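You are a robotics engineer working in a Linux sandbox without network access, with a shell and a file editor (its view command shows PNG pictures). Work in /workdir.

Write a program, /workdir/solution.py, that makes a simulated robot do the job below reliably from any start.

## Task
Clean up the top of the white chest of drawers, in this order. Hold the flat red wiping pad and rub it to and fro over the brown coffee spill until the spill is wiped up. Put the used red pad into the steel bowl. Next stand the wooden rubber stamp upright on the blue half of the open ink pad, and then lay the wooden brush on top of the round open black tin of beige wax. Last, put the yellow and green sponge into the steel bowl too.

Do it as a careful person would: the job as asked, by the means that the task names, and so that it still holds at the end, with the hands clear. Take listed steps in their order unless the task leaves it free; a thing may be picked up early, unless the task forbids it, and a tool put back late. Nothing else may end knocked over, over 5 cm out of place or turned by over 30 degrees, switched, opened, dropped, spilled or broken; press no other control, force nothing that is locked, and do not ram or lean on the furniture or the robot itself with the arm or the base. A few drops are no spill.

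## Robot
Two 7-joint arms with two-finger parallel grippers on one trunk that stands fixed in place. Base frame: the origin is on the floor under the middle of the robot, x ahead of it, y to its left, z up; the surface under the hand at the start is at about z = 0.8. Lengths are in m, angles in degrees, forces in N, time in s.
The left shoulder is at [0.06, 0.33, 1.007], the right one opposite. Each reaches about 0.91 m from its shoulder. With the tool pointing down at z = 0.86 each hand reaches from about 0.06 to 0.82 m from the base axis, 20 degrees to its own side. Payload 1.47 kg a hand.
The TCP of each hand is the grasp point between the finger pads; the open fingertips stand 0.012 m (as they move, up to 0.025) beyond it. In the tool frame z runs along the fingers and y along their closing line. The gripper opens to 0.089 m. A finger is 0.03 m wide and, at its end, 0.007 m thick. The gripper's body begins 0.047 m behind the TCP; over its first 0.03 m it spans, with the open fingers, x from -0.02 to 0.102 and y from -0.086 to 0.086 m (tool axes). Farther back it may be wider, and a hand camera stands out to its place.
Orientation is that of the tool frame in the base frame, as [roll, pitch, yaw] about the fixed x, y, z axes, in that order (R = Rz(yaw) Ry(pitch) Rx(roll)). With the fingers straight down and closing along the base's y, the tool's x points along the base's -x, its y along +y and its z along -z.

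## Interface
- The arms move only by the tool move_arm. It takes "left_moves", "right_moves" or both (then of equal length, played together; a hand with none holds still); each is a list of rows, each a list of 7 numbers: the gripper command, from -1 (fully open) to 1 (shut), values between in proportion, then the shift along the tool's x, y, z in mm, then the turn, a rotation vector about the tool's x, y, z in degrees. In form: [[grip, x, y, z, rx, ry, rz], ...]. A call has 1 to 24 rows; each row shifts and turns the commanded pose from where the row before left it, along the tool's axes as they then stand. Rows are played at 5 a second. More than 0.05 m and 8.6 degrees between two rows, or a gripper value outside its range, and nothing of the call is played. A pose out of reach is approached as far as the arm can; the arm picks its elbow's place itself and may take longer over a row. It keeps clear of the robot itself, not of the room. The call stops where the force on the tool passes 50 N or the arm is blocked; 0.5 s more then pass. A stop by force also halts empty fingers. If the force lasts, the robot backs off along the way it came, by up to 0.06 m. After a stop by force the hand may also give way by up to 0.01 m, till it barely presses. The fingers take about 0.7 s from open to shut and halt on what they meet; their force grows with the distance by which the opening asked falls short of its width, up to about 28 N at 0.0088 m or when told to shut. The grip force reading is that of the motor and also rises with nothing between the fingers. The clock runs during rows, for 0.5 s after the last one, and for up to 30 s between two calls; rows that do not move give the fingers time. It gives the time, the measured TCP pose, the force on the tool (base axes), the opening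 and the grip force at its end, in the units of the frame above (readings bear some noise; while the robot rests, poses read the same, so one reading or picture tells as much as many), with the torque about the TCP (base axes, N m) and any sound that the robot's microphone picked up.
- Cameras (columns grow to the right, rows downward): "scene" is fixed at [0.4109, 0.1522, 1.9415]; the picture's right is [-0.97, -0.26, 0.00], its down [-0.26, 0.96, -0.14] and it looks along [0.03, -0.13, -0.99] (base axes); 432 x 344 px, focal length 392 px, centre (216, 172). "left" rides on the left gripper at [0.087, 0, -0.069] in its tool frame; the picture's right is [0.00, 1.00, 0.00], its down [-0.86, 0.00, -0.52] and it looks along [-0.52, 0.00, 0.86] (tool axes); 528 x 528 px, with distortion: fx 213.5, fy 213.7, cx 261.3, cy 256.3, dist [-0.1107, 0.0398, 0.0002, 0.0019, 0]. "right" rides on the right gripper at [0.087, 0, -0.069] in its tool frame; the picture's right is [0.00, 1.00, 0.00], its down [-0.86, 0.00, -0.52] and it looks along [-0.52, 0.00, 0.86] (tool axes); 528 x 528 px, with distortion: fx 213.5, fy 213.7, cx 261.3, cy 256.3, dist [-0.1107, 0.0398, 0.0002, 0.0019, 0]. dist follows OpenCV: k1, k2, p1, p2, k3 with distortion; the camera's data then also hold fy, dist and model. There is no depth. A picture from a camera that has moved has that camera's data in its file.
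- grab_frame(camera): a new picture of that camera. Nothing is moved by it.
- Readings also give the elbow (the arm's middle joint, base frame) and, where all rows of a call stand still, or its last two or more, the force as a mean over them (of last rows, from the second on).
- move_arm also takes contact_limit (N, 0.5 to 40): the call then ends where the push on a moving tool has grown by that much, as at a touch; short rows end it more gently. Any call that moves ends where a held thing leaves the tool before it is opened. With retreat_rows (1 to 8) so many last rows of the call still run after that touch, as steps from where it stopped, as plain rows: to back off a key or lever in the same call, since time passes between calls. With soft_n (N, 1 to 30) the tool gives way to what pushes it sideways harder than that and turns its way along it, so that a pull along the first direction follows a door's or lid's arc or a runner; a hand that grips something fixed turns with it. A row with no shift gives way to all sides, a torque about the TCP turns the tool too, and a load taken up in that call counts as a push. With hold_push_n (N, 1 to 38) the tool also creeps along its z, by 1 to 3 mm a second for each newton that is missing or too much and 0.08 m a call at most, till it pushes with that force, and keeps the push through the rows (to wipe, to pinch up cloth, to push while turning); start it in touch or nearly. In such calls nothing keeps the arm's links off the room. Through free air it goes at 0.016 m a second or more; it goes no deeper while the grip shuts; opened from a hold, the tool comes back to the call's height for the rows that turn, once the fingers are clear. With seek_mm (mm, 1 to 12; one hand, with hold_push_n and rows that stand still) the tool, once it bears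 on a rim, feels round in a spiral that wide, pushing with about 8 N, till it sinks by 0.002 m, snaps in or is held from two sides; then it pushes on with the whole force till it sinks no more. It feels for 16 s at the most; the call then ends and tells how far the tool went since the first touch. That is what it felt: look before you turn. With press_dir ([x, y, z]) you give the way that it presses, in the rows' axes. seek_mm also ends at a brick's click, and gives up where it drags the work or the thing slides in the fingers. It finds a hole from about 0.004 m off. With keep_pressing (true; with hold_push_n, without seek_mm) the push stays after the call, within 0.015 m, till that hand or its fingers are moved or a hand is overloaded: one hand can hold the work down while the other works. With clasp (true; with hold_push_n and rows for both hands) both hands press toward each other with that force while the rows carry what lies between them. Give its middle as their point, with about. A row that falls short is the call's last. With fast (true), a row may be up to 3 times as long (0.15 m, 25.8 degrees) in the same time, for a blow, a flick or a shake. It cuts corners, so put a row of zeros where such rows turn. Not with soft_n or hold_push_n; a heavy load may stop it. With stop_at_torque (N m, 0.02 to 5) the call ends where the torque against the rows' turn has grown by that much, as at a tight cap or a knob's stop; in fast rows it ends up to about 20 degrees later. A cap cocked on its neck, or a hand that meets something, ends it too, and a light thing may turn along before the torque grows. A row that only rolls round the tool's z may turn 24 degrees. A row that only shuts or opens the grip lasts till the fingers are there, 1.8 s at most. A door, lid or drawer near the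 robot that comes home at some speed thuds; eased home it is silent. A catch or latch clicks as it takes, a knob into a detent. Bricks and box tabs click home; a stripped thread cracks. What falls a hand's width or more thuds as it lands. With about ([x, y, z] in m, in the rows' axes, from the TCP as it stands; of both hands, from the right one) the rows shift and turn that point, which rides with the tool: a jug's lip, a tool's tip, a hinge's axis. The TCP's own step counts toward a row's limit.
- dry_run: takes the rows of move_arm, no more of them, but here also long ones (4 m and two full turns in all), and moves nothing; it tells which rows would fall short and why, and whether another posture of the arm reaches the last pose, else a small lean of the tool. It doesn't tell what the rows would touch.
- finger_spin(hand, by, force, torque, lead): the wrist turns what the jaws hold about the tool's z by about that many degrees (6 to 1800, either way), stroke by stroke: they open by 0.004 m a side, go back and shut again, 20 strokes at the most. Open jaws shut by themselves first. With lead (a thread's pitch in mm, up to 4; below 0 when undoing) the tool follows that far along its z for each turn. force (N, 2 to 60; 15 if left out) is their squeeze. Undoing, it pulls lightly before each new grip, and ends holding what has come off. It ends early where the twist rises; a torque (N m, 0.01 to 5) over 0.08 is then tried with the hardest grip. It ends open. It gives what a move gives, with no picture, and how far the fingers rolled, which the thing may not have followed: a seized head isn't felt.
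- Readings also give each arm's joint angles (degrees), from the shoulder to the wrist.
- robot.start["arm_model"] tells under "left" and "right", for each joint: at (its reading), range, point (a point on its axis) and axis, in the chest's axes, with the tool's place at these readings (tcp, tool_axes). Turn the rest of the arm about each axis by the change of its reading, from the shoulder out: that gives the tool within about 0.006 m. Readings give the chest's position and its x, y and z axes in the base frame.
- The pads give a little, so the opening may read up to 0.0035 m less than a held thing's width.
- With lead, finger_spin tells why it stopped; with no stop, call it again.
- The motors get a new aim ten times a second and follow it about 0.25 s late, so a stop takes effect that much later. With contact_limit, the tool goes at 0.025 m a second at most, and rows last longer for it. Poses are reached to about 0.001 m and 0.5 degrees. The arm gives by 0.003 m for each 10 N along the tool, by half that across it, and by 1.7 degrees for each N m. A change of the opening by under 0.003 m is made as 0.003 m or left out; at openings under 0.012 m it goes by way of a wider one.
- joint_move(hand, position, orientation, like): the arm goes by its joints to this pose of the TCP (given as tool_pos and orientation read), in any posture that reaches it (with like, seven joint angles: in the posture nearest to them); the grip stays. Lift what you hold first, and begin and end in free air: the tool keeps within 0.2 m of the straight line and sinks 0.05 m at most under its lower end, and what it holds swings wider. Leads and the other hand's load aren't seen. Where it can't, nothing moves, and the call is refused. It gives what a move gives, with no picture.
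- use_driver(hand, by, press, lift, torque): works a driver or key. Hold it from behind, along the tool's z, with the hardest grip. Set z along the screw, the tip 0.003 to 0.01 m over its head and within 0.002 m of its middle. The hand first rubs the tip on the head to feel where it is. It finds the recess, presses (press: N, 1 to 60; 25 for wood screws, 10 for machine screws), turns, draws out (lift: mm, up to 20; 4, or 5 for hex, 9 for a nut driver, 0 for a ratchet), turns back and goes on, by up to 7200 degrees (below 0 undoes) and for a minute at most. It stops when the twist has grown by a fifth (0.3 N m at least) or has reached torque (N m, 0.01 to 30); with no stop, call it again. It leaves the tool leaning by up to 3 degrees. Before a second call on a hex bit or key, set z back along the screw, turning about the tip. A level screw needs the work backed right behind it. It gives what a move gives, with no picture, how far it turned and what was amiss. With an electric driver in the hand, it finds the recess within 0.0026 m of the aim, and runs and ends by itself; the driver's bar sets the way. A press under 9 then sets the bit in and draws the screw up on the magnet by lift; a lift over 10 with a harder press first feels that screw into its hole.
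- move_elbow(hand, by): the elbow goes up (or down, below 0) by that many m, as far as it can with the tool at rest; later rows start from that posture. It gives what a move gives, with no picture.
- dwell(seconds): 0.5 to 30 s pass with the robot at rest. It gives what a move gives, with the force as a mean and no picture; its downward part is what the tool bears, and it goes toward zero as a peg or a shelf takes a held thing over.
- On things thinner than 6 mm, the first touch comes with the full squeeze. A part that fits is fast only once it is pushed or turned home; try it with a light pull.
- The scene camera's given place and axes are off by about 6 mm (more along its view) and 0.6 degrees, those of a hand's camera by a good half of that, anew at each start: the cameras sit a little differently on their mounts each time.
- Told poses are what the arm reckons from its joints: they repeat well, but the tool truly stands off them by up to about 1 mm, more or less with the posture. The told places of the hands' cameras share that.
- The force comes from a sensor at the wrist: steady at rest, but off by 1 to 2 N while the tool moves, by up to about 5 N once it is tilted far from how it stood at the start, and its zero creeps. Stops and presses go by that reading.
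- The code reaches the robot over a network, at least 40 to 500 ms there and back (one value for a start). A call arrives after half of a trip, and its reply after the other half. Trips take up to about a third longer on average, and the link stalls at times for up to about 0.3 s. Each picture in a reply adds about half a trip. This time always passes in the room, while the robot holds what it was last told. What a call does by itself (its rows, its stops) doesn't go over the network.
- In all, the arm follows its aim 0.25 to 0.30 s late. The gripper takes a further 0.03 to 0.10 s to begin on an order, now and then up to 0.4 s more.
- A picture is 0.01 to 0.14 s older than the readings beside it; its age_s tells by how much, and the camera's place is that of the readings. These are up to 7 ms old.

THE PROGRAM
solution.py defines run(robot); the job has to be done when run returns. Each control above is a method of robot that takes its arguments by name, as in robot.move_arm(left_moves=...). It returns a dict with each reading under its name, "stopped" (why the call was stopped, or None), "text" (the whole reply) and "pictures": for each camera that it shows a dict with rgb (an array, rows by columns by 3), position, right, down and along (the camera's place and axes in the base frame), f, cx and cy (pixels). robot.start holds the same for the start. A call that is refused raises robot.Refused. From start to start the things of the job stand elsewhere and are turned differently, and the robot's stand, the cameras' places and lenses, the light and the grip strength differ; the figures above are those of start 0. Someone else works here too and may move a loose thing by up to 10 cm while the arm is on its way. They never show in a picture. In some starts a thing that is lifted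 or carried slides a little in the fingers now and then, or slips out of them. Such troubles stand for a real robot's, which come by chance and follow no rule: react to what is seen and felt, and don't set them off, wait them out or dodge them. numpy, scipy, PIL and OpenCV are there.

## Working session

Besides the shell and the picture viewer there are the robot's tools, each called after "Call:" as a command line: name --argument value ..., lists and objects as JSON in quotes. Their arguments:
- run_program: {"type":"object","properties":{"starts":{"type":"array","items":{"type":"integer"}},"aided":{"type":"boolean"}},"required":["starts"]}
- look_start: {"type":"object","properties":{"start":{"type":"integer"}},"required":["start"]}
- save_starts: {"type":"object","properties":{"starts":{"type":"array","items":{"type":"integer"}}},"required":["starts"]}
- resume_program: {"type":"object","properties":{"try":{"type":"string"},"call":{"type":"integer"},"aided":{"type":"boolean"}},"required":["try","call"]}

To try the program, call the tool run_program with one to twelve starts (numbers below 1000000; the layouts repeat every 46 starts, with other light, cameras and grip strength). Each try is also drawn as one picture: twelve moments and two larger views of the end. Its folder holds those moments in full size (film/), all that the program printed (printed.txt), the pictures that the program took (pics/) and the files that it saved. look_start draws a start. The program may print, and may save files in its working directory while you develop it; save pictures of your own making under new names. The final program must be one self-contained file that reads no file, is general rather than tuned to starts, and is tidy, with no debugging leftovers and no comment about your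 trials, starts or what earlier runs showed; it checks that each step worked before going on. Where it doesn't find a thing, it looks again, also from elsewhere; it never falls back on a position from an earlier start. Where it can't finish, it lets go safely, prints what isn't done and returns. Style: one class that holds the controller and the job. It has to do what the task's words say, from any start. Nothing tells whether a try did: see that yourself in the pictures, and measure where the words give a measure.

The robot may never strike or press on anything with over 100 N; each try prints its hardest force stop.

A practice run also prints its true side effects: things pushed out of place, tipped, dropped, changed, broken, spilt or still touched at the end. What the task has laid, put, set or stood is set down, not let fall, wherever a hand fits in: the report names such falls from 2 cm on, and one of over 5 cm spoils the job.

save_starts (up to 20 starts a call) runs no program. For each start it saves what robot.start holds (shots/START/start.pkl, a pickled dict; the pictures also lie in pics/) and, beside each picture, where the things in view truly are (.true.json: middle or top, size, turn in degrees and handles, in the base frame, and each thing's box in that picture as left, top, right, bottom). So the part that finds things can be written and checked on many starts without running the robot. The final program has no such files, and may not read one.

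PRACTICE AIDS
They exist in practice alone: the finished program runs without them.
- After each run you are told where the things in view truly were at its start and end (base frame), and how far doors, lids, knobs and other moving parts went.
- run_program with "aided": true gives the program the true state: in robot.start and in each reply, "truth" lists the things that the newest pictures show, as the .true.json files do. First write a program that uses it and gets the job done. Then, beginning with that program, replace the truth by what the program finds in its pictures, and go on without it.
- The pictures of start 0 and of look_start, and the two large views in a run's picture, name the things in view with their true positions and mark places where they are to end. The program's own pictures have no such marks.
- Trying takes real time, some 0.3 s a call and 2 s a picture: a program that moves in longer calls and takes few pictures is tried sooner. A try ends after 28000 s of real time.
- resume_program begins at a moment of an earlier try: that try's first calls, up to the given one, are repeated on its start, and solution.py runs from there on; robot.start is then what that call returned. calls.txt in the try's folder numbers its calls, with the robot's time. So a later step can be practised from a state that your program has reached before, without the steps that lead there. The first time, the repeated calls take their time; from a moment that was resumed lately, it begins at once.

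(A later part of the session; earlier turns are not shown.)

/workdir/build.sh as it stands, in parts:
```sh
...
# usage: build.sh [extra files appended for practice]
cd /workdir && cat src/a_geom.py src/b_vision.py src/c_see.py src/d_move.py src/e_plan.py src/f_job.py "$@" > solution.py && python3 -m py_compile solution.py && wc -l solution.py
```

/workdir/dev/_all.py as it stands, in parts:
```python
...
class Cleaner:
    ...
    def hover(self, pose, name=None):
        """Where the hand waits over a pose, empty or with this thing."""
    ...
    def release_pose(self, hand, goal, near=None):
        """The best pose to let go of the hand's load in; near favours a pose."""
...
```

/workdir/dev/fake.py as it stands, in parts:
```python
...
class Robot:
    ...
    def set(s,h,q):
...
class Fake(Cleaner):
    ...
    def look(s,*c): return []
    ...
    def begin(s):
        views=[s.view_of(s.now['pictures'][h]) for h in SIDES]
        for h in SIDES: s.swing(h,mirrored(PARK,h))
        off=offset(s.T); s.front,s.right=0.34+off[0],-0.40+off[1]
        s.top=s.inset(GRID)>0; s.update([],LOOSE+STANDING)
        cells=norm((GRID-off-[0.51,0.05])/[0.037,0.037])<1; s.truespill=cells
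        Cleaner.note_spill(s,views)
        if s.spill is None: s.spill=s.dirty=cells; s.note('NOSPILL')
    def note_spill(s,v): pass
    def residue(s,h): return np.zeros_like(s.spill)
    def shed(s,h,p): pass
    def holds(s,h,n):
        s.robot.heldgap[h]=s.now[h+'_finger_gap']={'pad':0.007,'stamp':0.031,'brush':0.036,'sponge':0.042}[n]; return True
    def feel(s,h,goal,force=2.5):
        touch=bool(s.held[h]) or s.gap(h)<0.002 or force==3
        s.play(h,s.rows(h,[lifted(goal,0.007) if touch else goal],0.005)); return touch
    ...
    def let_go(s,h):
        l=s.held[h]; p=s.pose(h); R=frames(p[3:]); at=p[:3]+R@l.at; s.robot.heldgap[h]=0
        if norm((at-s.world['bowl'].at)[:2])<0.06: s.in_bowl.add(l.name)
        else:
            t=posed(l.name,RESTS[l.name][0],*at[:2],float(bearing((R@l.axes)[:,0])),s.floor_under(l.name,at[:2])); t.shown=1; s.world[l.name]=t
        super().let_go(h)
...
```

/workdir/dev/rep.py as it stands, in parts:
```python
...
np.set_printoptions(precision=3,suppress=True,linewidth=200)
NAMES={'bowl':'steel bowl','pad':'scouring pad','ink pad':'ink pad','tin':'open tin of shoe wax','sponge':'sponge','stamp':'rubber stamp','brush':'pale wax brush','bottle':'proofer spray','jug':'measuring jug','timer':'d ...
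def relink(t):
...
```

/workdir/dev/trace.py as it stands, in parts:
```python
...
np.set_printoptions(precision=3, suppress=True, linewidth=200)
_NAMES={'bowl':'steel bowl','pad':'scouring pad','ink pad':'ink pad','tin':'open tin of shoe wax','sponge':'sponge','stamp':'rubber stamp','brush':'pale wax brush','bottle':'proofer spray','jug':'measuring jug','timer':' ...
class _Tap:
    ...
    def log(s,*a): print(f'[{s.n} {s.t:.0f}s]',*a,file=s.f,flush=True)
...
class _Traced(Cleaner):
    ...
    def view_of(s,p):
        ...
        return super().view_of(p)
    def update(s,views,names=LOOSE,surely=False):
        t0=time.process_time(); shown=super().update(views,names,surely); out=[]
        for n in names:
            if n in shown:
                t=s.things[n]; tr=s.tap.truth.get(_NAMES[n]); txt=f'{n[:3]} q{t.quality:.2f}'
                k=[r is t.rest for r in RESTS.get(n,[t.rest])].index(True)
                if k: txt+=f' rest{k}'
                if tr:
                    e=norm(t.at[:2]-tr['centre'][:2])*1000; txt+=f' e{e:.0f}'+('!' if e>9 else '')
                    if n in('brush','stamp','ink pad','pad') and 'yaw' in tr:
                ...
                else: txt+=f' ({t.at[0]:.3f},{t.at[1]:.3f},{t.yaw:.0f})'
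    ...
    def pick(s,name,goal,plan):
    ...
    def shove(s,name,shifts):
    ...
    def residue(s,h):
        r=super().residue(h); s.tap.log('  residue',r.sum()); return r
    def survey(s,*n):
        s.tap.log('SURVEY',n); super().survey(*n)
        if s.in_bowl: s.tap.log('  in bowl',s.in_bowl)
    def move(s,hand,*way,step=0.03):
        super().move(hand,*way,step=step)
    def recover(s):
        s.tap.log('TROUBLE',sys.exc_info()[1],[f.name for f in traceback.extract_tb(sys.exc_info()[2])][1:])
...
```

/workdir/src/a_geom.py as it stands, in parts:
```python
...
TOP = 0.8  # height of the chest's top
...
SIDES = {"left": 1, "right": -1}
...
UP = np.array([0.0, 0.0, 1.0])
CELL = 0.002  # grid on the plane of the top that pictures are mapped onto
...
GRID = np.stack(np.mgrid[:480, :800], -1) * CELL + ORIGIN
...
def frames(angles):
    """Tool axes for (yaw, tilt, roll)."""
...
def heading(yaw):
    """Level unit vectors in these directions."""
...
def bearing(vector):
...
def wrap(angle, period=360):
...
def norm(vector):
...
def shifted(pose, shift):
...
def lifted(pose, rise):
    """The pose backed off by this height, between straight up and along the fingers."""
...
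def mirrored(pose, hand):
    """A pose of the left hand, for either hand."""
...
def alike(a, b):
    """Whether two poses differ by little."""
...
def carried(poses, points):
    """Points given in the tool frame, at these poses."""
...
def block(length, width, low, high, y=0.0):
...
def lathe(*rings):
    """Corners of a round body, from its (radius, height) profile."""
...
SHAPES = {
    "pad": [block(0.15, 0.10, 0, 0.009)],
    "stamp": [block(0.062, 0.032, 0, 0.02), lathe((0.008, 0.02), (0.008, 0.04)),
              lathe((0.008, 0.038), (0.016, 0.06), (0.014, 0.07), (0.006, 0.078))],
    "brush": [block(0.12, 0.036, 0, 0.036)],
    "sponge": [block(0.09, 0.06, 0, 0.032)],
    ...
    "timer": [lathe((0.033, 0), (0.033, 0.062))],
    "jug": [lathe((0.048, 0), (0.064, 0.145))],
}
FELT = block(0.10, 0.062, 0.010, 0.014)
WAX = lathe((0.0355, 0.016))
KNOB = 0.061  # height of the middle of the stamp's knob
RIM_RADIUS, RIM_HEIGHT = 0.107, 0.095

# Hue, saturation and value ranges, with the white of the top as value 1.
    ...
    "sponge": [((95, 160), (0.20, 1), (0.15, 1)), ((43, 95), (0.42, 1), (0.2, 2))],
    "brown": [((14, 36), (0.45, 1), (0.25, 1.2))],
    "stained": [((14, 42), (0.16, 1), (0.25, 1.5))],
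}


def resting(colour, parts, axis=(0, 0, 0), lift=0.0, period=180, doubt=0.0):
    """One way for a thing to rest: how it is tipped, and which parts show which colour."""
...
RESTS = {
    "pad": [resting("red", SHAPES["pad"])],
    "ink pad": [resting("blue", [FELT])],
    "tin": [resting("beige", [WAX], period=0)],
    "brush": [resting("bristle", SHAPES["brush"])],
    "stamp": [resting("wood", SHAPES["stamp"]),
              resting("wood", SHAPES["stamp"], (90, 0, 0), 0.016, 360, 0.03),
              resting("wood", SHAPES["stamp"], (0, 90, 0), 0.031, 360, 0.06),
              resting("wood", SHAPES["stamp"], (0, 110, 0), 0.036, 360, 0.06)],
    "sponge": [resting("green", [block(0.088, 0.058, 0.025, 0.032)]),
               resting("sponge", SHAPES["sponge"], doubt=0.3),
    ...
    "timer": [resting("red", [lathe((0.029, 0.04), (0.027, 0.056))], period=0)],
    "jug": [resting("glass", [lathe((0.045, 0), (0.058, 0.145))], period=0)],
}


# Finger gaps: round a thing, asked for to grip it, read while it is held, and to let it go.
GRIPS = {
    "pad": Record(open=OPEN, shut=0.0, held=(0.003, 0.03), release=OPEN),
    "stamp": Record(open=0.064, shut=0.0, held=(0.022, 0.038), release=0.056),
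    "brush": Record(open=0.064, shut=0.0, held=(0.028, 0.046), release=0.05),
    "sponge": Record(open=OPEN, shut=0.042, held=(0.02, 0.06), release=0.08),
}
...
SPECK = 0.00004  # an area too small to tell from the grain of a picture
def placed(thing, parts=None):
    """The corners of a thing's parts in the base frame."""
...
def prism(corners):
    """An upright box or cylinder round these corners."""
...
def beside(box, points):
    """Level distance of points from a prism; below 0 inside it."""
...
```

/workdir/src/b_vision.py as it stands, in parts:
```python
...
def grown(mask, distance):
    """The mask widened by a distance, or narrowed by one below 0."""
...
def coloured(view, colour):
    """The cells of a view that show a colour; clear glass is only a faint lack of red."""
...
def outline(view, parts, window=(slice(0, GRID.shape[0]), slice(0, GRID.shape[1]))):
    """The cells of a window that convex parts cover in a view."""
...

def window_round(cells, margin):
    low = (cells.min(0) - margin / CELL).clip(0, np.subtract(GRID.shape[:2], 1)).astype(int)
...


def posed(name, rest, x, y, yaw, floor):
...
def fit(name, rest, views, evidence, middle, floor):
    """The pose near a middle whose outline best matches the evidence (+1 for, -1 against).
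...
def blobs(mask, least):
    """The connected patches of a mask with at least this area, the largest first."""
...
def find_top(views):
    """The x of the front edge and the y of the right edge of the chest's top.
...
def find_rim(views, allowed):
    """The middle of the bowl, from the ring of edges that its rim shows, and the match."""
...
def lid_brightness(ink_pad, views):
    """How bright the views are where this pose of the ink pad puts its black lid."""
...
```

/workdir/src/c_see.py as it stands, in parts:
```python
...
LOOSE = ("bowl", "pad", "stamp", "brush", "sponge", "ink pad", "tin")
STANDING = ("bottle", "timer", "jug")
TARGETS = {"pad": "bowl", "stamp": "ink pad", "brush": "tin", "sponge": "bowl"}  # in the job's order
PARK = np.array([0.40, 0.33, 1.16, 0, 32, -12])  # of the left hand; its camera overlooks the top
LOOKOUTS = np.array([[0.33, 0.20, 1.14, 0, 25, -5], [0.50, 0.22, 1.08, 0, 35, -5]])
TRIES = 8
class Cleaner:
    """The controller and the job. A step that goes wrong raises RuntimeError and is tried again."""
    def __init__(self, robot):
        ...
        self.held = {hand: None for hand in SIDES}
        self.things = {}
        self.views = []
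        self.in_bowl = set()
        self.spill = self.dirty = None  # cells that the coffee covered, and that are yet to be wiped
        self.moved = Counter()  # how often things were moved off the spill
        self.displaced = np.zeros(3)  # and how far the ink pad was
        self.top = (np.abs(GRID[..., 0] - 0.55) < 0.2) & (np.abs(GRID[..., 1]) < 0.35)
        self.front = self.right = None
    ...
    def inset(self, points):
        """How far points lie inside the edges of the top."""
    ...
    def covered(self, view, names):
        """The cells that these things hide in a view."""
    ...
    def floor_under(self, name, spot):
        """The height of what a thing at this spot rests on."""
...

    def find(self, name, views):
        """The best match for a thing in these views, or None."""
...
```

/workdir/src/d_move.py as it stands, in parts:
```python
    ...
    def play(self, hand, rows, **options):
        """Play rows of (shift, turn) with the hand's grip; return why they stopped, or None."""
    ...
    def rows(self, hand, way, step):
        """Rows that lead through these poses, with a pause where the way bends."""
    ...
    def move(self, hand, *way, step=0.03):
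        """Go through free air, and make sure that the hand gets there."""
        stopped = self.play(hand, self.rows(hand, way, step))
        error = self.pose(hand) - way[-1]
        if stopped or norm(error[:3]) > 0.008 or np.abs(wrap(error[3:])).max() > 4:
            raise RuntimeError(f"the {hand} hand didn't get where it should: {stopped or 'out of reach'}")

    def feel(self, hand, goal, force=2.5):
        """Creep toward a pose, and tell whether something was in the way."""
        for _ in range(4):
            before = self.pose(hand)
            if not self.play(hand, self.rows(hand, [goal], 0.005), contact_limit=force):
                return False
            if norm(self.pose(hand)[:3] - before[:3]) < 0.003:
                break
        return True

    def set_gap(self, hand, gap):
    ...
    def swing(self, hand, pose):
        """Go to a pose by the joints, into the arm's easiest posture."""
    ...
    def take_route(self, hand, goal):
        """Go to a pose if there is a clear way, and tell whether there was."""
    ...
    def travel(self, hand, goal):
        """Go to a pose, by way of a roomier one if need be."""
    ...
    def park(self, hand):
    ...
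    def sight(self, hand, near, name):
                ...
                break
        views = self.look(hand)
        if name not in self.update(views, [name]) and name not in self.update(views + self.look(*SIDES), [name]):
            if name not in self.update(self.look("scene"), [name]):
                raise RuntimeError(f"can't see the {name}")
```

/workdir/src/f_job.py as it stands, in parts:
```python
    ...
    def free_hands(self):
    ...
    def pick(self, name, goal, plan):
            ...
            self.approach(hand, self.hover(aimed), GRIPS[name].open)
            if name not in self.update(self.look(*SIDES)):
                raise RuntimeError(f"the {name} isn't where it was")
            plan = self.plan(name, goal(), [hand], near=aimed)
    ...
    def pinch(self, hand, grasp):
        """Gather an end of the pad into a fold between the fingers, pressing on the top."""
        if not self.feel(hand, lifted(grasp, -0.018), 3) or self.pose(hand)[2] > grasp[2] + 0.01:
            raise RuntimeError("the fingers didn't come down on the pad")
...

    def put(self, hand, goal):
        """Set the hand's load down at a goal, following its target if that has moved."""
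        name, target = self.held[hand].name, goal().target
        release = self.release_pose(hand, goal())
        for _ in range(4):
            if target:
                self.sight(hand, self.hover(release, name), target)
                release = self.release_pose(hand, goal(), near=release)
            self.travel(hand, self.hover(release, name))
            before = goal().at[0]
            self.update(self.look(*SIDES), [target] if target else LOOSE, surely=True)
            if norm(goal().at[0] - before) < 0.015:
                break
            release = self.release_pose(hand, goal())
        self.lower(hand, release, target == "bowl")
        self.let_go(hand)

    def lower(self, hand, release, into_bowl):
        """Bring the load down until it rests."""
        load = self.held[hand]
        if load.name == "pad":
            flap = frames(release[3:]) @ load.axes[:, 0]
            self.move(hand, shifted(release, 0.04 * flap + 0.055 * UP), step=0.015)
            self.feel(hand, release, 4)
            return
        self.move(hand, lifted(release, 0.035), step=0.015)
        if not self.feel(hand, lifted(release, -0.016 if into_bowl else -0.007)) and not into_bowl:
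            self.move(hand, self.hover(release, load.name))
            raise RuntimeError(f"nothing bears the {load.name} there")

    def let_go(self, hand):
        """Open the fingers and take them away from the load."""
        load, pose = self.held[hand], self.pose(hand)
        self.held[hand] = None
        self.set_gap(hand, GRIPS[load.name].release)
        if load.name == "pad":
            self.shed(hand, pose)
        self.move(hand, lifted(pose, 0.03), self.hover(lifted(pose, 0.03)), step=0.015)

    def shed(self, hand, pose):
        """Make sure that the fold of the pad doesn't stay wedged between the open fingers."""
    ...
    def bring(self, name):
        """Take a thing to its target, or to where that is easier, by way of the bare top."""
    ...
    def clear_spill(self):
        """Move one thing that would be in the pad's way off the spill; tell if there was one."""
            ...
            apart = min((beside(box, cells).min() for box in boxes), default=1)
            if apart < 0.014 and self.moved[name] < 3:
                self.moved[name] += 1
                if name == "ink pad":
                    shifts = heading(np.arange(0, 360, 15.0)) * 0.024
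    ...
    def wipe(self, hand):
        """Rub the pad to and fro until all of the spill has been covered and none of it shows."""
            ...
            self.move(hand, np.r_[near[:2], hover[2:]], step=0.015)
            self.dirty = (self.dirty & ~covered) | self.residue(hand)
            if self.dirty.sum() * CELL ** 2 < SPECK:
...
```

View /workdir/start0/pics/000_scene.png

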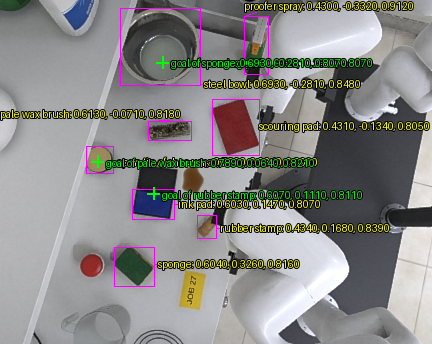

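```bash
cd /workdir && cp -r src src_013 && python3 - <<'EOF'
import re
def sub(f,a,b,n=1):
    s=open(f).read(); assert s.count(a)>=1,(f,a); assert n!=1 or s.count(a)==1,(f,a,s.count(a)); open(f,'w').write(s.replace(a,b))
A='src/a_geom.py'
sub(A,'''    "jug": [lathe((0.048, 0), (0.064, 0.145))],
}
''','''    "jug": [lathe((0.048, 0), (0.064, 0.145))],
    "card": [block(0.10, 0.06, 0, 0.002)],
}
WOOD = [block(0.058, 0.026, 0.008, 0.016), lathe((0.006, 0.016), (0.006, 0.041)),
        lathe((0.006, 0.041), (0.012, 0.052), (0.014, 0.064), (0.008, 0.074))]
BRISTLES = block(0.108, 0.03, 0.006, 0.034)
''')
sub(A,'''    "brown": [((14, 36), (0.45, 1), (0.25, 1.2))],
    "stained": [((14, 42), (0.16, 1), (0.25, 1.5))],
}
''','''    "yellow": [((43, 70), (0.42, 1), (0.2, 2))],
    "brown": [((14, 36), (0.45, 1), (0.25, 1.2))],
    "stained": [((14, 42), (0.16, 1), (0.25, 1.5))],
    "pad in bowl": [((-25, 16), (0.17, 1), (0.08, 2))],
    "sponge in bowl": [((90, 175), (0.10, 1), (0.06, 0.6)), ((36, 70), (0.32, 1), (0.1, 2))],
}
LOOK_ALIKES = {"red": ["timer"], "wood": ["bottle"], "green": ["bottle"], "sponge": ["bottle", "card"]}
''')
sub(A,'''    "brush": [resting("bristle", SHAPES["brush"])],
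    "stamp": [resting("wood", SHAPES["stamp"]),
              resting("wood", SHAPES["stamp"], (90, 0, 0), 0.016, 360, 0.03),
              resting("wood", SHAPES["stamp"], (0, 90, 0), 0.031, 360, 0.06),
              resting("wood", SHAPES["stamp"], (0, 110, 0), 0.036, 360, 0.06)],
''','''    "brush": [resting("bristle", [BRISTLES])],
    "stamp": [resting("wood", WOOD),
              resting("wood", WOOD, (90, 0, 0), 0.016, 360, 0.03),
              resting("wood", WOOD, (0, 90, 0), 0.031, 360, 0.06),
              resting("wood", WOOD, (0, 110, 0), 0.036, 360, 0.06)],
''')
sub(A,'''    "jug": [resting("glass", [lathe((0.045, 0), (0.058, 0.145))], period=0)],
}

''','''    "jug": [resting("glass", [lathe((0.045, 0), (0.058, 0.145))], period=0)],
    "card": [resting("yellow", SHAPES["card"])],
}
''')
B='src/b_vision.py'
sub(B,'''def window_round(''','''def in_view(thing, views):
    """The largest share of a thing's outline that any of the views takes in."""
    masks = [outline(view, placed(thing, thing.rest.parts)) > 0 for view in views]
    return max((mask & view.seen).sum() / max(mask.sum(), 1) for mask, view in zip(masks, views))


def window_round(''')
D='src/d_move.py'
sub(D,'''        stopped = self.play(hand, self.rows(hand, way, step))
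        error = self.pose(hand) - way[-1]
        if stopped or norm(error[:3]) > 0.008 or np.abs(wrap(error[3:])).max() > 4:
            raise RuntimeError(f"the {hand} hand didn't get where it should: {stopped or 'out of reach'}")

    def feel(self, hand, goal, force=2.5):
        """Creep toward a pose, and tell whether something was in the way."""
        for _ in range(4):
            before = self.pose(hand)
            if not self.play(hand, self.rows(hand, [goal], 0.005), contact_limit=force):
                return False
            if norm(self.pose(hand)[:3] - before[:3]) < 0.003:
                break
        return True
''','''        for poses, slack in ((way, 1), (way[-1:], 2)):
            if self.play(hand, self.rows(hand, poses, step)):
                raise RuntimeError(f"the {hand} hand was stopped: {self.now['stopped']}")
            error = self.pose(hand) - way[-1]
            if norm(error[:3]) < 0.004 * slack and np.abs(wrap(error[3:])).max() < 2.5 * slack:
                return
        raise RuntimeError(f"the {hand} hand fell short")

    def feel(self, hand, goal, force=2.5, near=0.01):
        """Creep toward a pose, and tell whether something was in the way.

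        A touch that isn't near the goal may be the sensor's noise, and is felt for again.
        """
        for _ in range(4):
            before = self.pose(hand)
            if not self.play(hand, self.rows(hand, [goal], 0.005), contact_limit=force):
                return False
            if norm((self.pose(hand) - goal)[:3]) < near or norm((self.pose(hand) - before)[:3]) < 0.003:
                break
        return True
''')
sub(D,'''        views = self.look(hand)
        if name not in self.update(views, [name]) and name not in self.update(views + self.look(*SIDES), [name]):
            if name not in self.update(self.look("scene"), [name]):
                raise RuntimeError(f"can't see the {name}")

''','''        if not any(name in self.update(self.look(*cameras), [name]) for cameras in (SIDES, [hand], ["scene"])):
            raise RuntimeError(f"can't see the {name}")
''')
C='src/c_see.py'
sub(C,'STANDING = ("bottle", "timer", "jug")','OTHERS = ("bottle", "timer", "jug", "card")')
sub(C,'''        self.things = {}
        self.views = []
        self.in_bowl = set()
        self.spill = self.dirty = None  # cells that the coffee covered, and that are yet to be wiped
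        self.moved = Counter()  # how often things were moved off the spill
        self.displaced = np.zeros(3)  # and how far the ink pad was
''','''        self.things = {}
        self.views, self.shown = [], set()  # the last survey, and the things that showed in it
        self.in_bowl, self.finished = set(), set()
        self.spill = self.dirty = None  # cells that the coffee covered, and that are yet to be wiped
        self.displaced = np.zeros(3)  # how far the ink pad was moved off the spill
        self.tries = Counter()
''')
s=open(C).read()
i=s.index('    def find(self, name, views):')
s=s[:i]+'''    def matches(self, name, rest, views):
        """The poses in which a thing that rests this way fits the views."""
        zone = self.inset(GRID) > (0.01 if name == "jug" else -0.15)
        height = (np.concatenate(rest.parts) @ rest.tip.T)[:, 2].mean() + rest.lift
        evidence, middles = [], []
        for view in views:
            telling = zone & view.seen & ~grown(self.covered(view, ["bowl"]), 0.006)
            if name in LOOSE:
                telling &= ~grown(self.covered(view, LOOK_ALIKES.get(rest.colour, [])), 0.012)
            hidden = self.covered(view, {"stamp", "brush", "sponge", "bottle", "timer", "jug"} - {name})
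            mask = coloured(view, rest.colour) & telling
            evidence.append(mask.astype(np.int8) - (telling & ~mask & ~hidden))
            for blob in blobs(grown(grown(grown(mask, 0.002), -0.006), 0.004), 0.0004)[:4]:
                middle = GRID[blob].mean(0)
                middle += (view.eye[:2] - middle) * height / (view.eye[2] - TOP)
                if self.inset(middle) > -0.01 and all(norm(middle - other) > 0.02 for other in middles):
                    middles.append(middle)
        fits = [fit(name, rest, views, evidence, middle, self.floor_under(name, middle)) for middle in middles]
        return [thing for thing in fits if thing.shown > 0.3 and thing.quality + rest.doubt > 0.5]

    def find(self, name, views):
        """The best match for a thing in these views, or None."""
        if name == "bowl":
            middle, quality = find_rim(views, self.inset(GRID) > 0.04)
            bowl = posed(name, resting(None, SHAPES[name]), *middle, 0.0, 0.0)
            bowl.quality, bowl.shown = quality, 1.0
            return bowl if quality > 0.25 else None
        old, found = self.things.get(name), []
        for rest in RESTS[name]:
            if all(thing.quality < 0.85 - rest.doubt for thing in found):
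                found += self.matches(name, rest, views)
        thing = max(found, key=lambda new: new.quality - (norm(new.at - old.at) if old else 0), default=None)
        if thing and name == "ink pad":
            sides = [posed(name, thing.rest, *thing.at[:2], thing.yaw + turn, 0.0) for turn in (0, 180)]
            best = min(sides, key=lambda side: lid_brightness(side, views))
            thing.yaw, thing.axes = best.yaw, best.axes
        return thing

    def update(self, views, wanted=(), names=LOOSE):
        """Take over the places of those things that the views show, and return their names.

        A glimpse of part of a thing is taken only if that thing is wanted or has clearly moved.
        """
        shown = set()
        for name in names:
            if name in self.in_bowl or any(load and load.name == name for load in self.held.values()):
                continue
            old, new = self.things.get(name), self.find(name, views)
            if new and (name in wanted or not old or in_view(old, views) > 0.85
                        or new.shown > 0.6 and norm(new.at - old.at) > 0.04):
                self.things[name] = new
                shown.add(name)
        return shown

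    def shows_in_bowl(self, name, view):
        """Whether the colour of the pad or the sponge fills a good part of the bowl's mouth."""
        mouth = outline(view, [lathe((0.095, RIM_HEIGHT)) + self.things["bowl"].at]) > 0
        inside = coloured(view, f"{name} in bowl") & mouth & ~grown(self.covered(view, ["bottle"]), 0.012)
        return inside.sum() > 0.05 * mouth.sum()

    def stain(self, views, colour):
        """The cells that have a colour in most views that see them, and those that any view sees."""
        wet, known = np.zeros((2,) + GRID.shape[:2], np.int8)
        for view in views:
            bare = view.seen & self.top & ~grown(self.covered(view, self.things), 0.004)
            wet += bare & coloured(view, colour)
            known += bare
        return 2 * wet > known, known > 0

    def account(self, views, wanted=()):
        """Update what is known from these views, and note which things they account for."""
        self.shown |= self.update(views, wanted)
        for name in {"pad", "sponge"} - self.things.keys():
            if "bowl" in self.shown and any(self.shows_in_bowl(name, view) for view in views):
                self.in_bowl.add(name)
        self.shown |= self.in_bowl
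        if "brush" in self.shown and "tin" in self.things:
            if norm((self.things["brush"].at - self.things["tin"].at)[:2]) < 0.06:
                self.shown.add("tin")

    def survey(self):
        """Look over the top with both hands parked."""
        for hand in SIDES:
            self.park(hand)
        self.views, self.shown = self.look(*SIDES), set()
        self.account(self.views)

    def seek(self, *names):
        """Look from elsewhere until these things have shown."""
        for lookout, hand in itertools.product(LOOKOUTS, SIDES):
            if set(names) - self.shown and self.take_route(hand, mirrored(lookout, hand)):
                self.views += self.look(hand)
                self.park(hand)
                self.account(self.views, names)
        if set(names) - self.shown:
            self.account(self.look("scene"), names)
        if set(names) - self.shown:
            raise RuntimeError("can't find the " + " or the ".join(sorted(set(names) - self.shown)))

'''
open(C,'w').write(s)
F='src/f_job.py'
sub(F,'''            if name not in self.update(self.look(*SIDES)):
''','''            if name not in self.update(self.look(*SIDES), [name]):
''',2)
sub(F,'self.feel(hand, lifted(grasp, -0.018), 3)','self.feel(hand, lifted(grasp, -0.016), 3, 0.014)')
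s=open(F).read()
i=s.index('    def put(self, hand, goal):'); j=s.index('    def shed(')
s=s[:i]+'''    def put(self, hand, goal):
        """Set the hand's load down at a goal, following its target if that has moved."""
        name, target = self.held[hand].name, goal().target
        release = self.release_pose(hand, goal())
        for _ in range(TRIES):
            aimed = release
            self.travel(hand, self.hover(aimed, name))
            if target not in self.update(self.look(*SIDES)) | {None}:
                self.sight(hand, self.hover(aimed, name), target)
            release = self.release_pose(hand, goal(), near=aimed)
            if alike(release, aimed):
                if not alike(self.pose(hand), self.hover(release, name)):
                    self.travel(hand, self.hover(release, name))
                if self.lower(hand, release, target == "bowl"):
                    return self.let_go(hand)
                self.move(hand, self.hover(release, name), step=0.015)
        raise RuntimeError(f"nothing bears the {name} where it should go")

    def lower(self, hand, release, into_bowl):
        """Bring the load down, and tell whether it has come to rest."""
        load = self.held[hand]
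        if load.name == "pad":
            flap = frames(release[3:]) @ load.axes[:, 0]
            self.move(hand, shifted(release, 0.04 * flap + 0.055 * UP), step=0.015)
            self.feel(hand, release, 4)
            return True
        self.move(hand, lifted(release, 0.035), step=0.015)
        if into_bowl:
            self.feel(hand, lifted(release, -0.016), near=0.02)
            return True
        return self.feel(hand, lifted(release, -0.007))

    def let_go(self, hand):
        """Open the fingers and take them away from the load."""
        load, pose = self.held[hand], self.pose(hand)
        self.held[hand] = None
        self.set_gap(hand, GRIPS[load.name].release)
        spot = carried(pose, load.at[None])[0, :2]
        if load.name == "pad":
            self.shed(hand, pose)
        elif norm(spot - self.things["bowl"].at[:2]) > RIM_RADIUS:
            yaw = bearing(frames(pose[3:]) @ load.axes[:, 0])
            self.things[load.name] = posed(load.name, RESTS[load.name][0], *spot, yaw, self.floor_under(load.name, spot))
        self.move(hand, lifted(pose, 0.03), self.hover(lifted(pose, 0.03)), step=0.015)

'''+s[j:]
s=s.replace('''            if apart < 0.014 and self.moved[name] < 3:
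                self.moved[name] += 1
''','''            if apart < 0.014 and self.tries["clear", name] < 3:
                self.tries["clear", name] += 1
''')
i=s.index('            self.dirty = (self.dirty & ~covered) | self.residue(hand)')
s=s[:i]+'''            wet, known = self.residue(hand)
            self.dirty = wet | self.dirty & ~covered & ~known
            if self.dirty.sum() * CELL ** 2 < SPECK:
                self.dirty = None
                return
        raise RuntimeError("some of the spill is left")

    def residue(self, hand):
        """The coffee that still shows where the spill was, and the cells that were seen."""
        views = self.look(*SIDES)
        self.update(views)
        wet, known = self.stain(views, "stained")
        for side in (SIDES[hand], -SIDES[hand]):
            aside = np.r_[GRID[self.spill].mean(0) + [-0.03, 0.1 * side], self.pose(hand)[2:]]
            if known[self.spill].mean() < 0.95 and self.take_route(hand, aside):
                views += self.look(*SIDES)
                wet, known = self.stain(views, "stained")
        return wet & grown(self.spill, 0.02), known

    def use_pad(self):
        """Wipe up what is left of the spill and put the pad into the bowl."""
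        wiping = not self.wiped() and self.tries["wipe"] < 4
        if wiping:
            self.note_spill(self.views)
            if self.spill is None:
                self.note_spill(self.look("scene"))
            if self.spill is None:
                raise RuntimeError("can't find the spill")
            if self.clear_spill():
                return
        goal = functools.partial(self.goal, "pad")
        plan = self.plan("pad", goal(), self.free_hands())
        if not plan:
            self.shove("pad", [heading(turn) * 0.04 for turn in (45.0, 0, 90, -45, 135, -90, 180)])
            return
        hand = self.pick("pad", goal, plan)
        if wiping:
            self.tries["wipe"] += 1
            self.wipe(hand)
        self.put(hand, goal)

    def wiped(self):
        return self.spill is not None and self.dirty is None

    def done(self, name):
        """Whether the last survey showed a thing where its step wants it."""
        if TARGETS[name] == "bowl":
            return name in self.in_bowl
        if not {name, TARGETS[name]} <= self.shown:
            return False
        thing, target = self.things[name], self.things[TARGETS[name]]
        if name == "stamp":
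            return thing.rest is RESTS[name][0] and beside(prism(placed(target, [FELT])[0]), thing.at) < -0.014
        return norm((thing.at - target.at)[:2]) < 0.026

    def advance(self):
        """Look, and work on the first step that isn't done; tell whether there was one."""
        self.survey()
        for name, target in TARGETS.items():
            if not self.done(name) and self.tries[name] < TRIES:
                self.tries[name] += 1
                if name in self.finished:  # a second look, before a thing is taken up again
                    self.shown -= {name, target}
                self.seek(name, target)
                if not self.done(name):
                    self.finished.discard(name)
                    if name == "pad":
                        self.use_pad()
                    elif norm(self.displaced) > 0.03 and name == "stamp":
                        self.displaced += self.shove("ink pad", [-self.displaced])
                    else:
                        self.bring(name)
                    return True
            if self.done(name):
                self.finished.add(name)
        return False

    def begin(self):
        """Find the top of the chest and all that is on it, from the start and from the side."""
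        views = [self.view_of(self.now["pictures"][hand]) for hand in SIDES]
        for hand in SIDES:
            self.swing(hand, mirrored(PARK, hand))
        views += self.look(*SIDES)
        self.front, self.right = find_top(views)
        self.top = self.inset(GRID) > 0
        self.update(views, names=LOOSE[:1] + OTHERS + LOOSE[1:])
        self.note_spill(views)

    def work(self):
        self.begin()
        for _ in range(TRIES * len(TARGETS) + 1):
            try:
                if not self.advance():
                    break
            except (RuntimeError, self.robot.Refused) as trouble:
                print(f"Trouble: {trouble}")
                with suppress(RuntimeError, self.robot.Refused):
                    self.recover()
        undone = [f"the {name} isn't at the {target}" for name, target in TARGETS.items() if not self.done(name)]
        if not self.wiped():
            undone.insert(0, "the spill isn't wiped up")
        print("Not done: " + "; ".join(undone) if undone else "All done.")


def run(robot):
    Cleaner(robot).work()
'''
open(F,'w').write(s)
# dev tools
K='dev/fake.py'
sub(K,'def update(s,views,names=LOOSE,surely=False):','def update(s,views,wanted=(),names=LOOSE):')
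sub(K,'s.update([],LOOSE+STANDING)','s.update([],names=LOOSE+OTHERS)')
sub(K,'def residue(s,h): return np.zeros_like(s.spill)','def residue(s,h): return np.zeros_like(s.spill),np.zeros_like(s.spill)')
sub(K,'def feel(s,h,goal,force=2.5):','def feel(s,h,goal,force=2.5,near=0.01):')
sub(K,"        if norm((at-s.world['bowl'].at)[:2])<0.06: s.in_bowl.add(l.name)","        if norm((at-s.world['bowl'].at)[:2])<0.06: s.in_bowl.add(l.name)")
T='dev/trace.py'
sub(T,'''    def update(s,views,names=LOOSE,surely=False):
        t0=time.process_time(); shown=super().update(views,names,surely); out=[]''','''    def update(s,views,wanted=(),names=LOOSE):
        t0=time.process_time(); shown=super().update(views,wanted,names); out=[]''')
sub(T,"'timer':'dial'}","'timer':'dial','card':'job card'}")
sub(T,"s.tap.log('  residue',r.sum()); return r","s.tap.log('  residue',r[0].sum(),'known',r[1][s.spill].mean().round(2)); return r")
sub(T,'''    def survey(s,*n):
        s.tap.log('SURVEY',n); super().survey(*n)
        if s.in_bowl: s.tap.log('  in bowl',s.in_bowl)
    def move(s,hand,*way,step=0.03):
        super().move(hand,*way,step=step)
''','''    def survey(s):
        s.tap.log('SURVEY'); super().survey(); s.tap.log('  done:',[n for n in TARGETS if s.done(n)])
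    def seek(s,*n):
        if set(n)-s.shown: s.tap.log('SEEK',set(n)-s.shown)
        super().seek(*n)
    def sight(s,h,near,n):
        s.tap.log('SIGHT',n); super().sight(h,near,n)
''')
EOF
./build.sh dev/trace.py && cd dev && (python3 fake.py $(seq 0 22) > /tmp/f1.txt 2>&1 & python3 fake.py $(seq 23 45) > /tmp/f2.txt 2>&1; wait) ; cat /tmp/f1.txt /tmp/f2.txt | cut -c1-330
```

```text
1599 solution.py
0 cpu 7 sim 179 calls 73 pad r g[33 0 -3] r[-0 -0 0] | stroke -165 0.07 1.00 | stamp l g[0 0 0] r[-55 -0  0] | brush l g[23 40 0] r[-60 40  0] | sponge l g[335  0  0] r[-60 -0  0] | sponge r g[330 15  0] r[-0 -0 -0] ['All done.']
1 cpu 6 sim 143 calls 58 pad r g[15 0 -3] r[60 -0 0] | stroke 15 0.10 1.00 | stamp l g[270  0  0] r[17 -0 0] | brush l g[-26 28 -0] r[-66 27 12] | sponge r g[101 40  0] r[ 0 25 0] ['All done.']
2 cpu 6 sim 155 calls 64 pad r g[-54  0 -3] r[-0 -0 0] | stroke -0 0.11 1.00 | stamp l g[330  0  0] r[-18 -0  0] | brush r g[72 40 0] r[60 40 -0] | sponge r g[49 28 0] r[-0 13 0] ['All done.']
3 cpu 6 sim 136 calls 57 pad r g[92 0 3] r[-0 -0 0] | stroke -0 0.10 1.00 | stamp l g[300  0  0] r[20 -0 0] | brush r g[52 40 0] r[60 40 0] | sponge r g[11 15 0] r[-0 -0 -0] ['All done.']
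4 cpu 7 sim 166 calls 69 pad r g[8 0 3] r[-0 -0 0] | stroke -45 0.09 1.00 | stamp l g[285  0  0] r[23 -0 0] | brush r g[67 28 0] r[40 28 0] | SHOVE sponge [-0.063 -0.03 ] | sponge r g[342 28  0] r[-0 13 -0] ['All done.']
5 cpu 7 sim 170 calls 72 pad r g[21 0 -3] r[-0 -0 0] | stroke 15 0.10 1.00 | stamp l g[60 42 0] r[-37 42  0] | brush l g[-42 40 -0] r[-60 40 -0] | sponge l g[319  0  0] r[-30 -0  0] | sponge r g[330 15  0] r[15 -0 0] ['All done.']
6 cpu 8 sim 138 calls 58 pad r g[359  0  3] r[-0 -0 0] | stroke 30 0.10 1.00 | stamp l g[0 0 0] r[-40 -0  0] | brush l g[14 28 0] r[-50 28 -0] | sponge r g[55 40 0] r[15 10 0] ['All done.']
7 cpu 6 sim 143 calls 58 pad r g[107  0  3] r[-30 -0  0] | stroke 45 0.11 1.00 | stamp l g[345  0  0] r[-12 -0  0] | brush r g[74 15 0] r[40 15 -0] | sponge r g[ 1 40 0] r[45 10 -0] ['All done.']
8 cpu 7 sim 163 calls 68 pad r g[82 0 3] r[-0 -0 0] | stroke 30 0.11 1.00 | stamp l g[ 0 30 0] r[-52 30  0] | SHOVE brush [-0.063  0.03 ] | brush l g[-72 50 -0] r[-10 50  0] | sponge l g[334  0  0] r[-45 30  0] ['All done.']
9 cpu 12 sim 139 calls 58 pad r g[42 0 -3] r[-0 -0 0] | stroke 105 0.05 1.00 | stamp r g[75 0 0] r[31 -0 0] | brush l g[-65 15 -0] r[-60 15 -0] | sponge r g[29 40 0] r[-75 25  0] ['All done.']
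10 cpu 8 sim 204 calls 86 SHOVE ink pad [0.017 0.017] | pad r g[-6 0 3] r[-0 -0 0] | stroke 60 0.07 1.00 | stamp l g[330  0  0] r[-21 -0  0] | brush r g[-35 28 -0] r[60 28 0] | SHOVE sponge [-0.07  0.  ] | sponge l g[278 15  0] r[-30 15  0] | sponge r g[120 15  0] r[-0 -0 -0] ['All done.']
11 cpu 7 sim 169 calls 71 pad r g[-13  0 -3] r[30 -0 0] | stroke 45 0.09 1.00 | stamp l g[315  0  0] r[-8 -0 0] | brush l g[-39 28 -0] r[-60 28  0] | sponge l g[322  0  0] r[-60 -0  0] | sponge r g[330 15  0] r[-45 -0  0] ['All done.']
12 cpu 7 sim 188 calls 81 SHOVE ink pad [0.024 0.   ] | pad r g[366  0  3] r[-0 -0 0] | stroke 15 0.10 1.00 | stamp l g[345  0  0] r[-42 -0  0] | brush l g[ 1 15 0] r[10 15 -0] | sponge l g[84 28 0] r[-60 28  0] | sponge r g[30 15 0] r[-0 -0 0] ['All done.']
13 cpu 7 sim 156 calls 67 pad r g[99 0 3] r[-0 -0 0] | stroke 0 0.09 1.00 | stamp r g[45 15 0] r[25 15 0] | brush l g[249 28  0] r[-50 28  0] | sponge l g[343 40  0] r[-60 40  0] | sponge r g[330 15  0] r[-0 -0 -0] ['All done.']
14 cpu 7 sim 168 calls 71 pad r g[26 0 3] r[-0 -0 0] | stroke 45 0.10 1.00 | stamp l g[315 15  0] r[12 15 0] | brush l g[15 28 0] r[-50 28  0] | sponge l g[353 40  0] r[-60 40 -0] | sponge r g[330 15  0] r[45 -0 -0] ['All done.']
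15 cpu 6 sim 139 calls 58 pad r g[ 5 0 -3] r[30 -0 0] | stroke -45 0.09 1.00 | stamp l g[0 0 0] r[-63 -0  0] | brush l g[-75 28 -0] r[-60 28  0] | sponge r g[360 15  0] r[45 -0 0] ['All done.']
16 cpu 6 sim 144 calls 60 pad r g[338  0  3] r[-15 -0  0] | stroke 0 0.10 1.00 | stamp l g[315  0  0] r[-20 -0  0] | brush r g[27 28 0] r[60 28 0] | sponge r g[96 15 0] r[45 -0 0] ['All done.']
17 cpu 8 sim 149 calls 61 pad r g[350  0  3] r[-0 -0 0] | stroke -15 0.10 1.00 | stamp r g[60 0 0] r[61 -0 0] | brush l g[-114  40  -0] r[-50 40 -0] | sponge r g[62 28 0] r[-105  13  0] ['All done.']
18 cpu 7 sim 170 calls 70 pad r g[-37  0 -3] r[ 0 -0 0] | stroke 45 0.10 1.00 | stamp l g[315  0  0] r[-25 -0  0] | SHOVE brush [-0.063  0.03 ] | brush l g[-65 28 -0] r[-40 28  0] | sponge r g[56 28 0] r[-15 13 -0] ['All done.']
19 cpu 6 sim 151 calls 61 pad r g[97 0 3] r[-15 -0  0] | stroke -90 0.07 1.00 | stamp l g[0 0 0] r[39 -0 0] | brush l g[-4 40 -0] r[-60 40  0] | sponge r g[352 50  0] r[15 20 -0] ['All done.']
20 cpu 5 sim 137 calls 57 pad r g[360  0  3] r[-0 -0 0] | stroke 30 0.10 1.00 | stamp l g[345  0  0] r[24 -0 0] | brush r g[62 50 0] r[20 50 0] | sponge r g[90 15 0] r[-0 -0 -0] ['All done.']
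21 cpu 7 sim 162 calls 70 pad r g[387  0  3] r[-0 -0 0] | stroke -15 0.10 1.00 | stamp r g[75 0 0] r[13 -0 0] | brush r g[33 28 0] r[ 76 27 -12] | sponge l g[318 28  0] r[-30 28  0] | sponge r g[330 28  0] r[ 0 13 0] ['All done.']
22 cpu 6 sim 151 calls 63 pad r g[ 4 0 -3] r[-0 -0 0] | stroke 45 0.10 1.00 | stamp r g[90 0 0] r[12 -0 0] | brush r g[-7 40 -0] r[30 40 0] | sponge r g[354 40  0] r[ 0 10 0] ['All done.']
23 cpu 7 sim 165 calls 68 pad r g[323  0  3] r[-0 -0 0] | stroke 45 0.10 1.00 | stamp l g[285  0  0] r[ 8 -0 0] | SHOVE brush [-0.07  0.  ] | brush r g[83 40 0] r[ 79 39 -14] | sponge r g[91 15 0] r[ 0 -0 0] ['All done.']
24 cpu 7 sim 130 calls 55 pad r g[98 0 3] r[-0 -0 0] | stroke 15 0.10 1.00 | stamp l g[330  0  0] r[-7 -0 0] | brush l g[-75 15 -0] r[-60 15  0] | sponge l g[317  0  0] r[-45 30  0] ['All done.']
25 cpu 8 sim 146 calls 61 pad r g[-77  0 -3] r[15 -0 0] | stroke -0 0.10 1.00 | stamp l g[285  0  0] r[-4 -0 0] | brush l g[-14 40 -0] r[-30 40  0] | sponge l g[335 40  0] r[-60 25  0] ['All done.']
26 cpu 8 sim 170 calls 71 pad r g[-47  0 -3] r[-0 -0 0] | stroke -30 0.09 1.00 | stamp l g[300 15  0] r[26 15 0] | brush l g[-66 40 -0] r[-60 40  0] | sponge l g[304  0  0] r[-60 -0  0] | sponge r g[120 15  0] r[-0 -0 -0] ['All done.']
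27 cpu 6 sim 143 calls 60 pad r g[75 0 3] r[ 0 -0 0] | stroke 0 0.09 1.00 | stamp l g[345  0  0] r[-47 -0  0] | brush r g[45 40 0] r[ 79 39 -14] | sponge r g[41 15 0] r[-0 -0 -0] ['All done.']
28 cpu 7 sim 163 calls 71 pad r g[353  0  3] r[-0 -0 0] | stroke 30 0.08 1.00 | stamp l g[315  0  0] r[ 4 -0 0] | brush l g[ 4 28 0] r[-60 28  0] | sponge l g[317  0  0] r[-60 -0  0] | sponge r g[150 15  0] r[ 0 -0 0] ['All done.']
29 cpu 7 sim 176 calls 72 pad r g[95 0 3] r[ 0 -0 0] | stroke 15 0.10 1.00 | stamp l g[30 42 0] r[-40 42 -0] | brush l g[-35 50 -0] r[-60 50  0] | sponge l g[310  0  0] r[-30 -0  0] | sponge r g[300 15  0] r[-0 -0 -0] ['All done.']
30 cpu 6 sim 137 calls 55 pad r g[106  0  3] r[-0 -0 0] | stroke 15 0.10 1.00 | stamp l g[270  0  0] r[-38 -0  0] | brush l g[-82 15 -0] r[-60 15 -0] | sponge r g[96 15 0] r[ 0 -0 0] ['All done.']
31 cpu 10 sim 161 calls 65 SHOVE pad [0.028 0.028] | pad r g[90 0 3] r[-0 -0 0] | stroke -45 0.09 1.00 | stamp l g[15 0 0] r[-67 -0  0] | brush r g[95 28 0] r[40 28 -0] | sponge r g[80 40 0] r[15 10 -0] ['All done.']
32 cpu 6 sim 139 calls 58 pad r g[-11  0 -3] r[15 -0 0] | stroke 15 0.10 1.00 | stamp l g[0 0 0] r[-33 -0  0] | brush l g[-101  40  -0] r[-60 40  0] | sponge l g[276  0  0] r[-30 30 -0] ['All done.']
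33 cpu 6 sim 163 calls 66 pad r g[180  0  3] r[15 -0 0] | stroke -90 0.08 1.00 | stamp l g[345 15  0] r[-18 15  0] | brush l g[-51 40 -0] r[-60 40  0] | SHOVE sponge [-0.07  0.  ] | sponge l g[278  0  0] r[-45 30  0] ['All done.']
34 cpu 6 sim 136 calls 56 pad r g[410  0  3] r[-0 -0 0] | stroke 30 0.11 1.00 | stamp l g[285  0  0] r[11 -0 0] | brush l g[-14 40 -0] r[-50 40 -0] | sponge r g[74 15 0] r[-0 -0 0] ['All done.']
35 cpu 6 sim 153 calls 63 pad r g[111  0  3] r[-45 -0  0] | stroke 165 0.10 1.00 | stamp l g[285  0  0] r[ 4 -0 0] | brush l g[ 0 28 0] r[-20 28  0] | sponge r g[51 28 0] r[15 13 -0] ['All done.']
36 cpu 6 sim 138 calls 58 pad r g[77 0 3] r[-0 -0 0] | stroke 30 0.10 1.00 | stamp l g[285  0  0] r[-4 -0 0] | brush l g[-35 28 -0] r[-60 28  0] | sponge r g[33 15 0] r[45 -0 -0] ['All done.']
37 cpu 6 sim 132 calls 55 pad r g[25 0 -3] r[-0 -0 0] | stroke 45 0.10 1.00 | stamp l g[0 0 0] r[-29 -0  0] | brush r g[69 28 0] r[60 28 0] | sponge r g[87 15 0] r[-0 -0 -0] ['All done.']
38 cpu 6 sim 131 calls 55 pad r g[414  0  3] r[-60 -0  0] | stroke 30 0.10 1.00 | stamp l g[300  0  0] r[ 3 -0 0] | brush r g[-4 15 -0] r[20 15 -0] | sponge r g[91 28 0] r[-30 13 -0] ['All done.']
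39 cpu 6 sim 148 calls 61 pad r g[92 0 3] r[-0 -0 0] | stroke 90 0.08 1.00 | stamp l g[60 15 0] r[-45 15 -0] | brush r g[-2 28 -0] r[50 28 0] | sponge r g[ 6 15 0] r[-0 -0 0] ['All done.']
40 cpu 7 sim 140 calls 58 pad r g[14 0 -3] r[-0 -0 0] | stroke -0 0.10 1.00 | stamp l g[ 0 15 0] r[-54 15  0] | brush l g[-84 28 -0] r[-50 28  0] | sponge r g[40 40 0] r[-0 10 0] ['All done.']
41 cpu 6 sim 145 calls 60 pad r g[91 0 3] r[15 -0 0] | stroke -0 0.10 1.00 | stamp l g[285  0  0] r[16 -0 0] | brush l g[37 28 0] r[-66 27 12] | sponge r g[153 15  0] r[15 -0 0] ['All done.']
42 cpu 8 sim 157 calls 65 SHOVE pad [0.028 0.028] | pad r g[449  0  3] r[15 -0 0] | stroke 15 0.10 1.00 | stamp l g[330  0  0] r[-7 -0 0] | brush l g[ 0 40 0] r[-60 40  0] | sponge r g[63 28 0] r[15 13 -0] ['All done.']
43 cpu 5 sim 146 calls 60 pad r g[34 0 -3] r[15 12 0] | stroke 90 0.08 1.00 | stamp l g[0 0 0] r[ 2 -0 0] | brush l g[29 40 0] r[-60 40 -0] | sponge r g[ 8 28 0] r[30 13 -0] ['All done.']
44 cpu 6 sim 137 calls 57 pad r g[ 6 0 -3] r[15 -0 0] | stroke 30 0.10 1.00 | stamp l g[285  0  0] r[ 8 -0 0] | brush l g[-42 28 -0] r[-66 27 12] | sponge l g[322  0  0] r[-30 30  0] ['All done.']
45 cpu 7 sim 183 calls 79 SHOVE ink pad [0.    0.024] | pad r g[23 0 -3] r[-0 -0 0] | stroke 75 0.09 1.00 | stamp r g[75 0 0] r[40 -0 0] | brush r g[50 40 0] r[60 40 0] | sponge l g[337 50  0] r[-60 50  0] | sponge r g[330 15  0] r[-0 -0 -0] ['All done.']
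```

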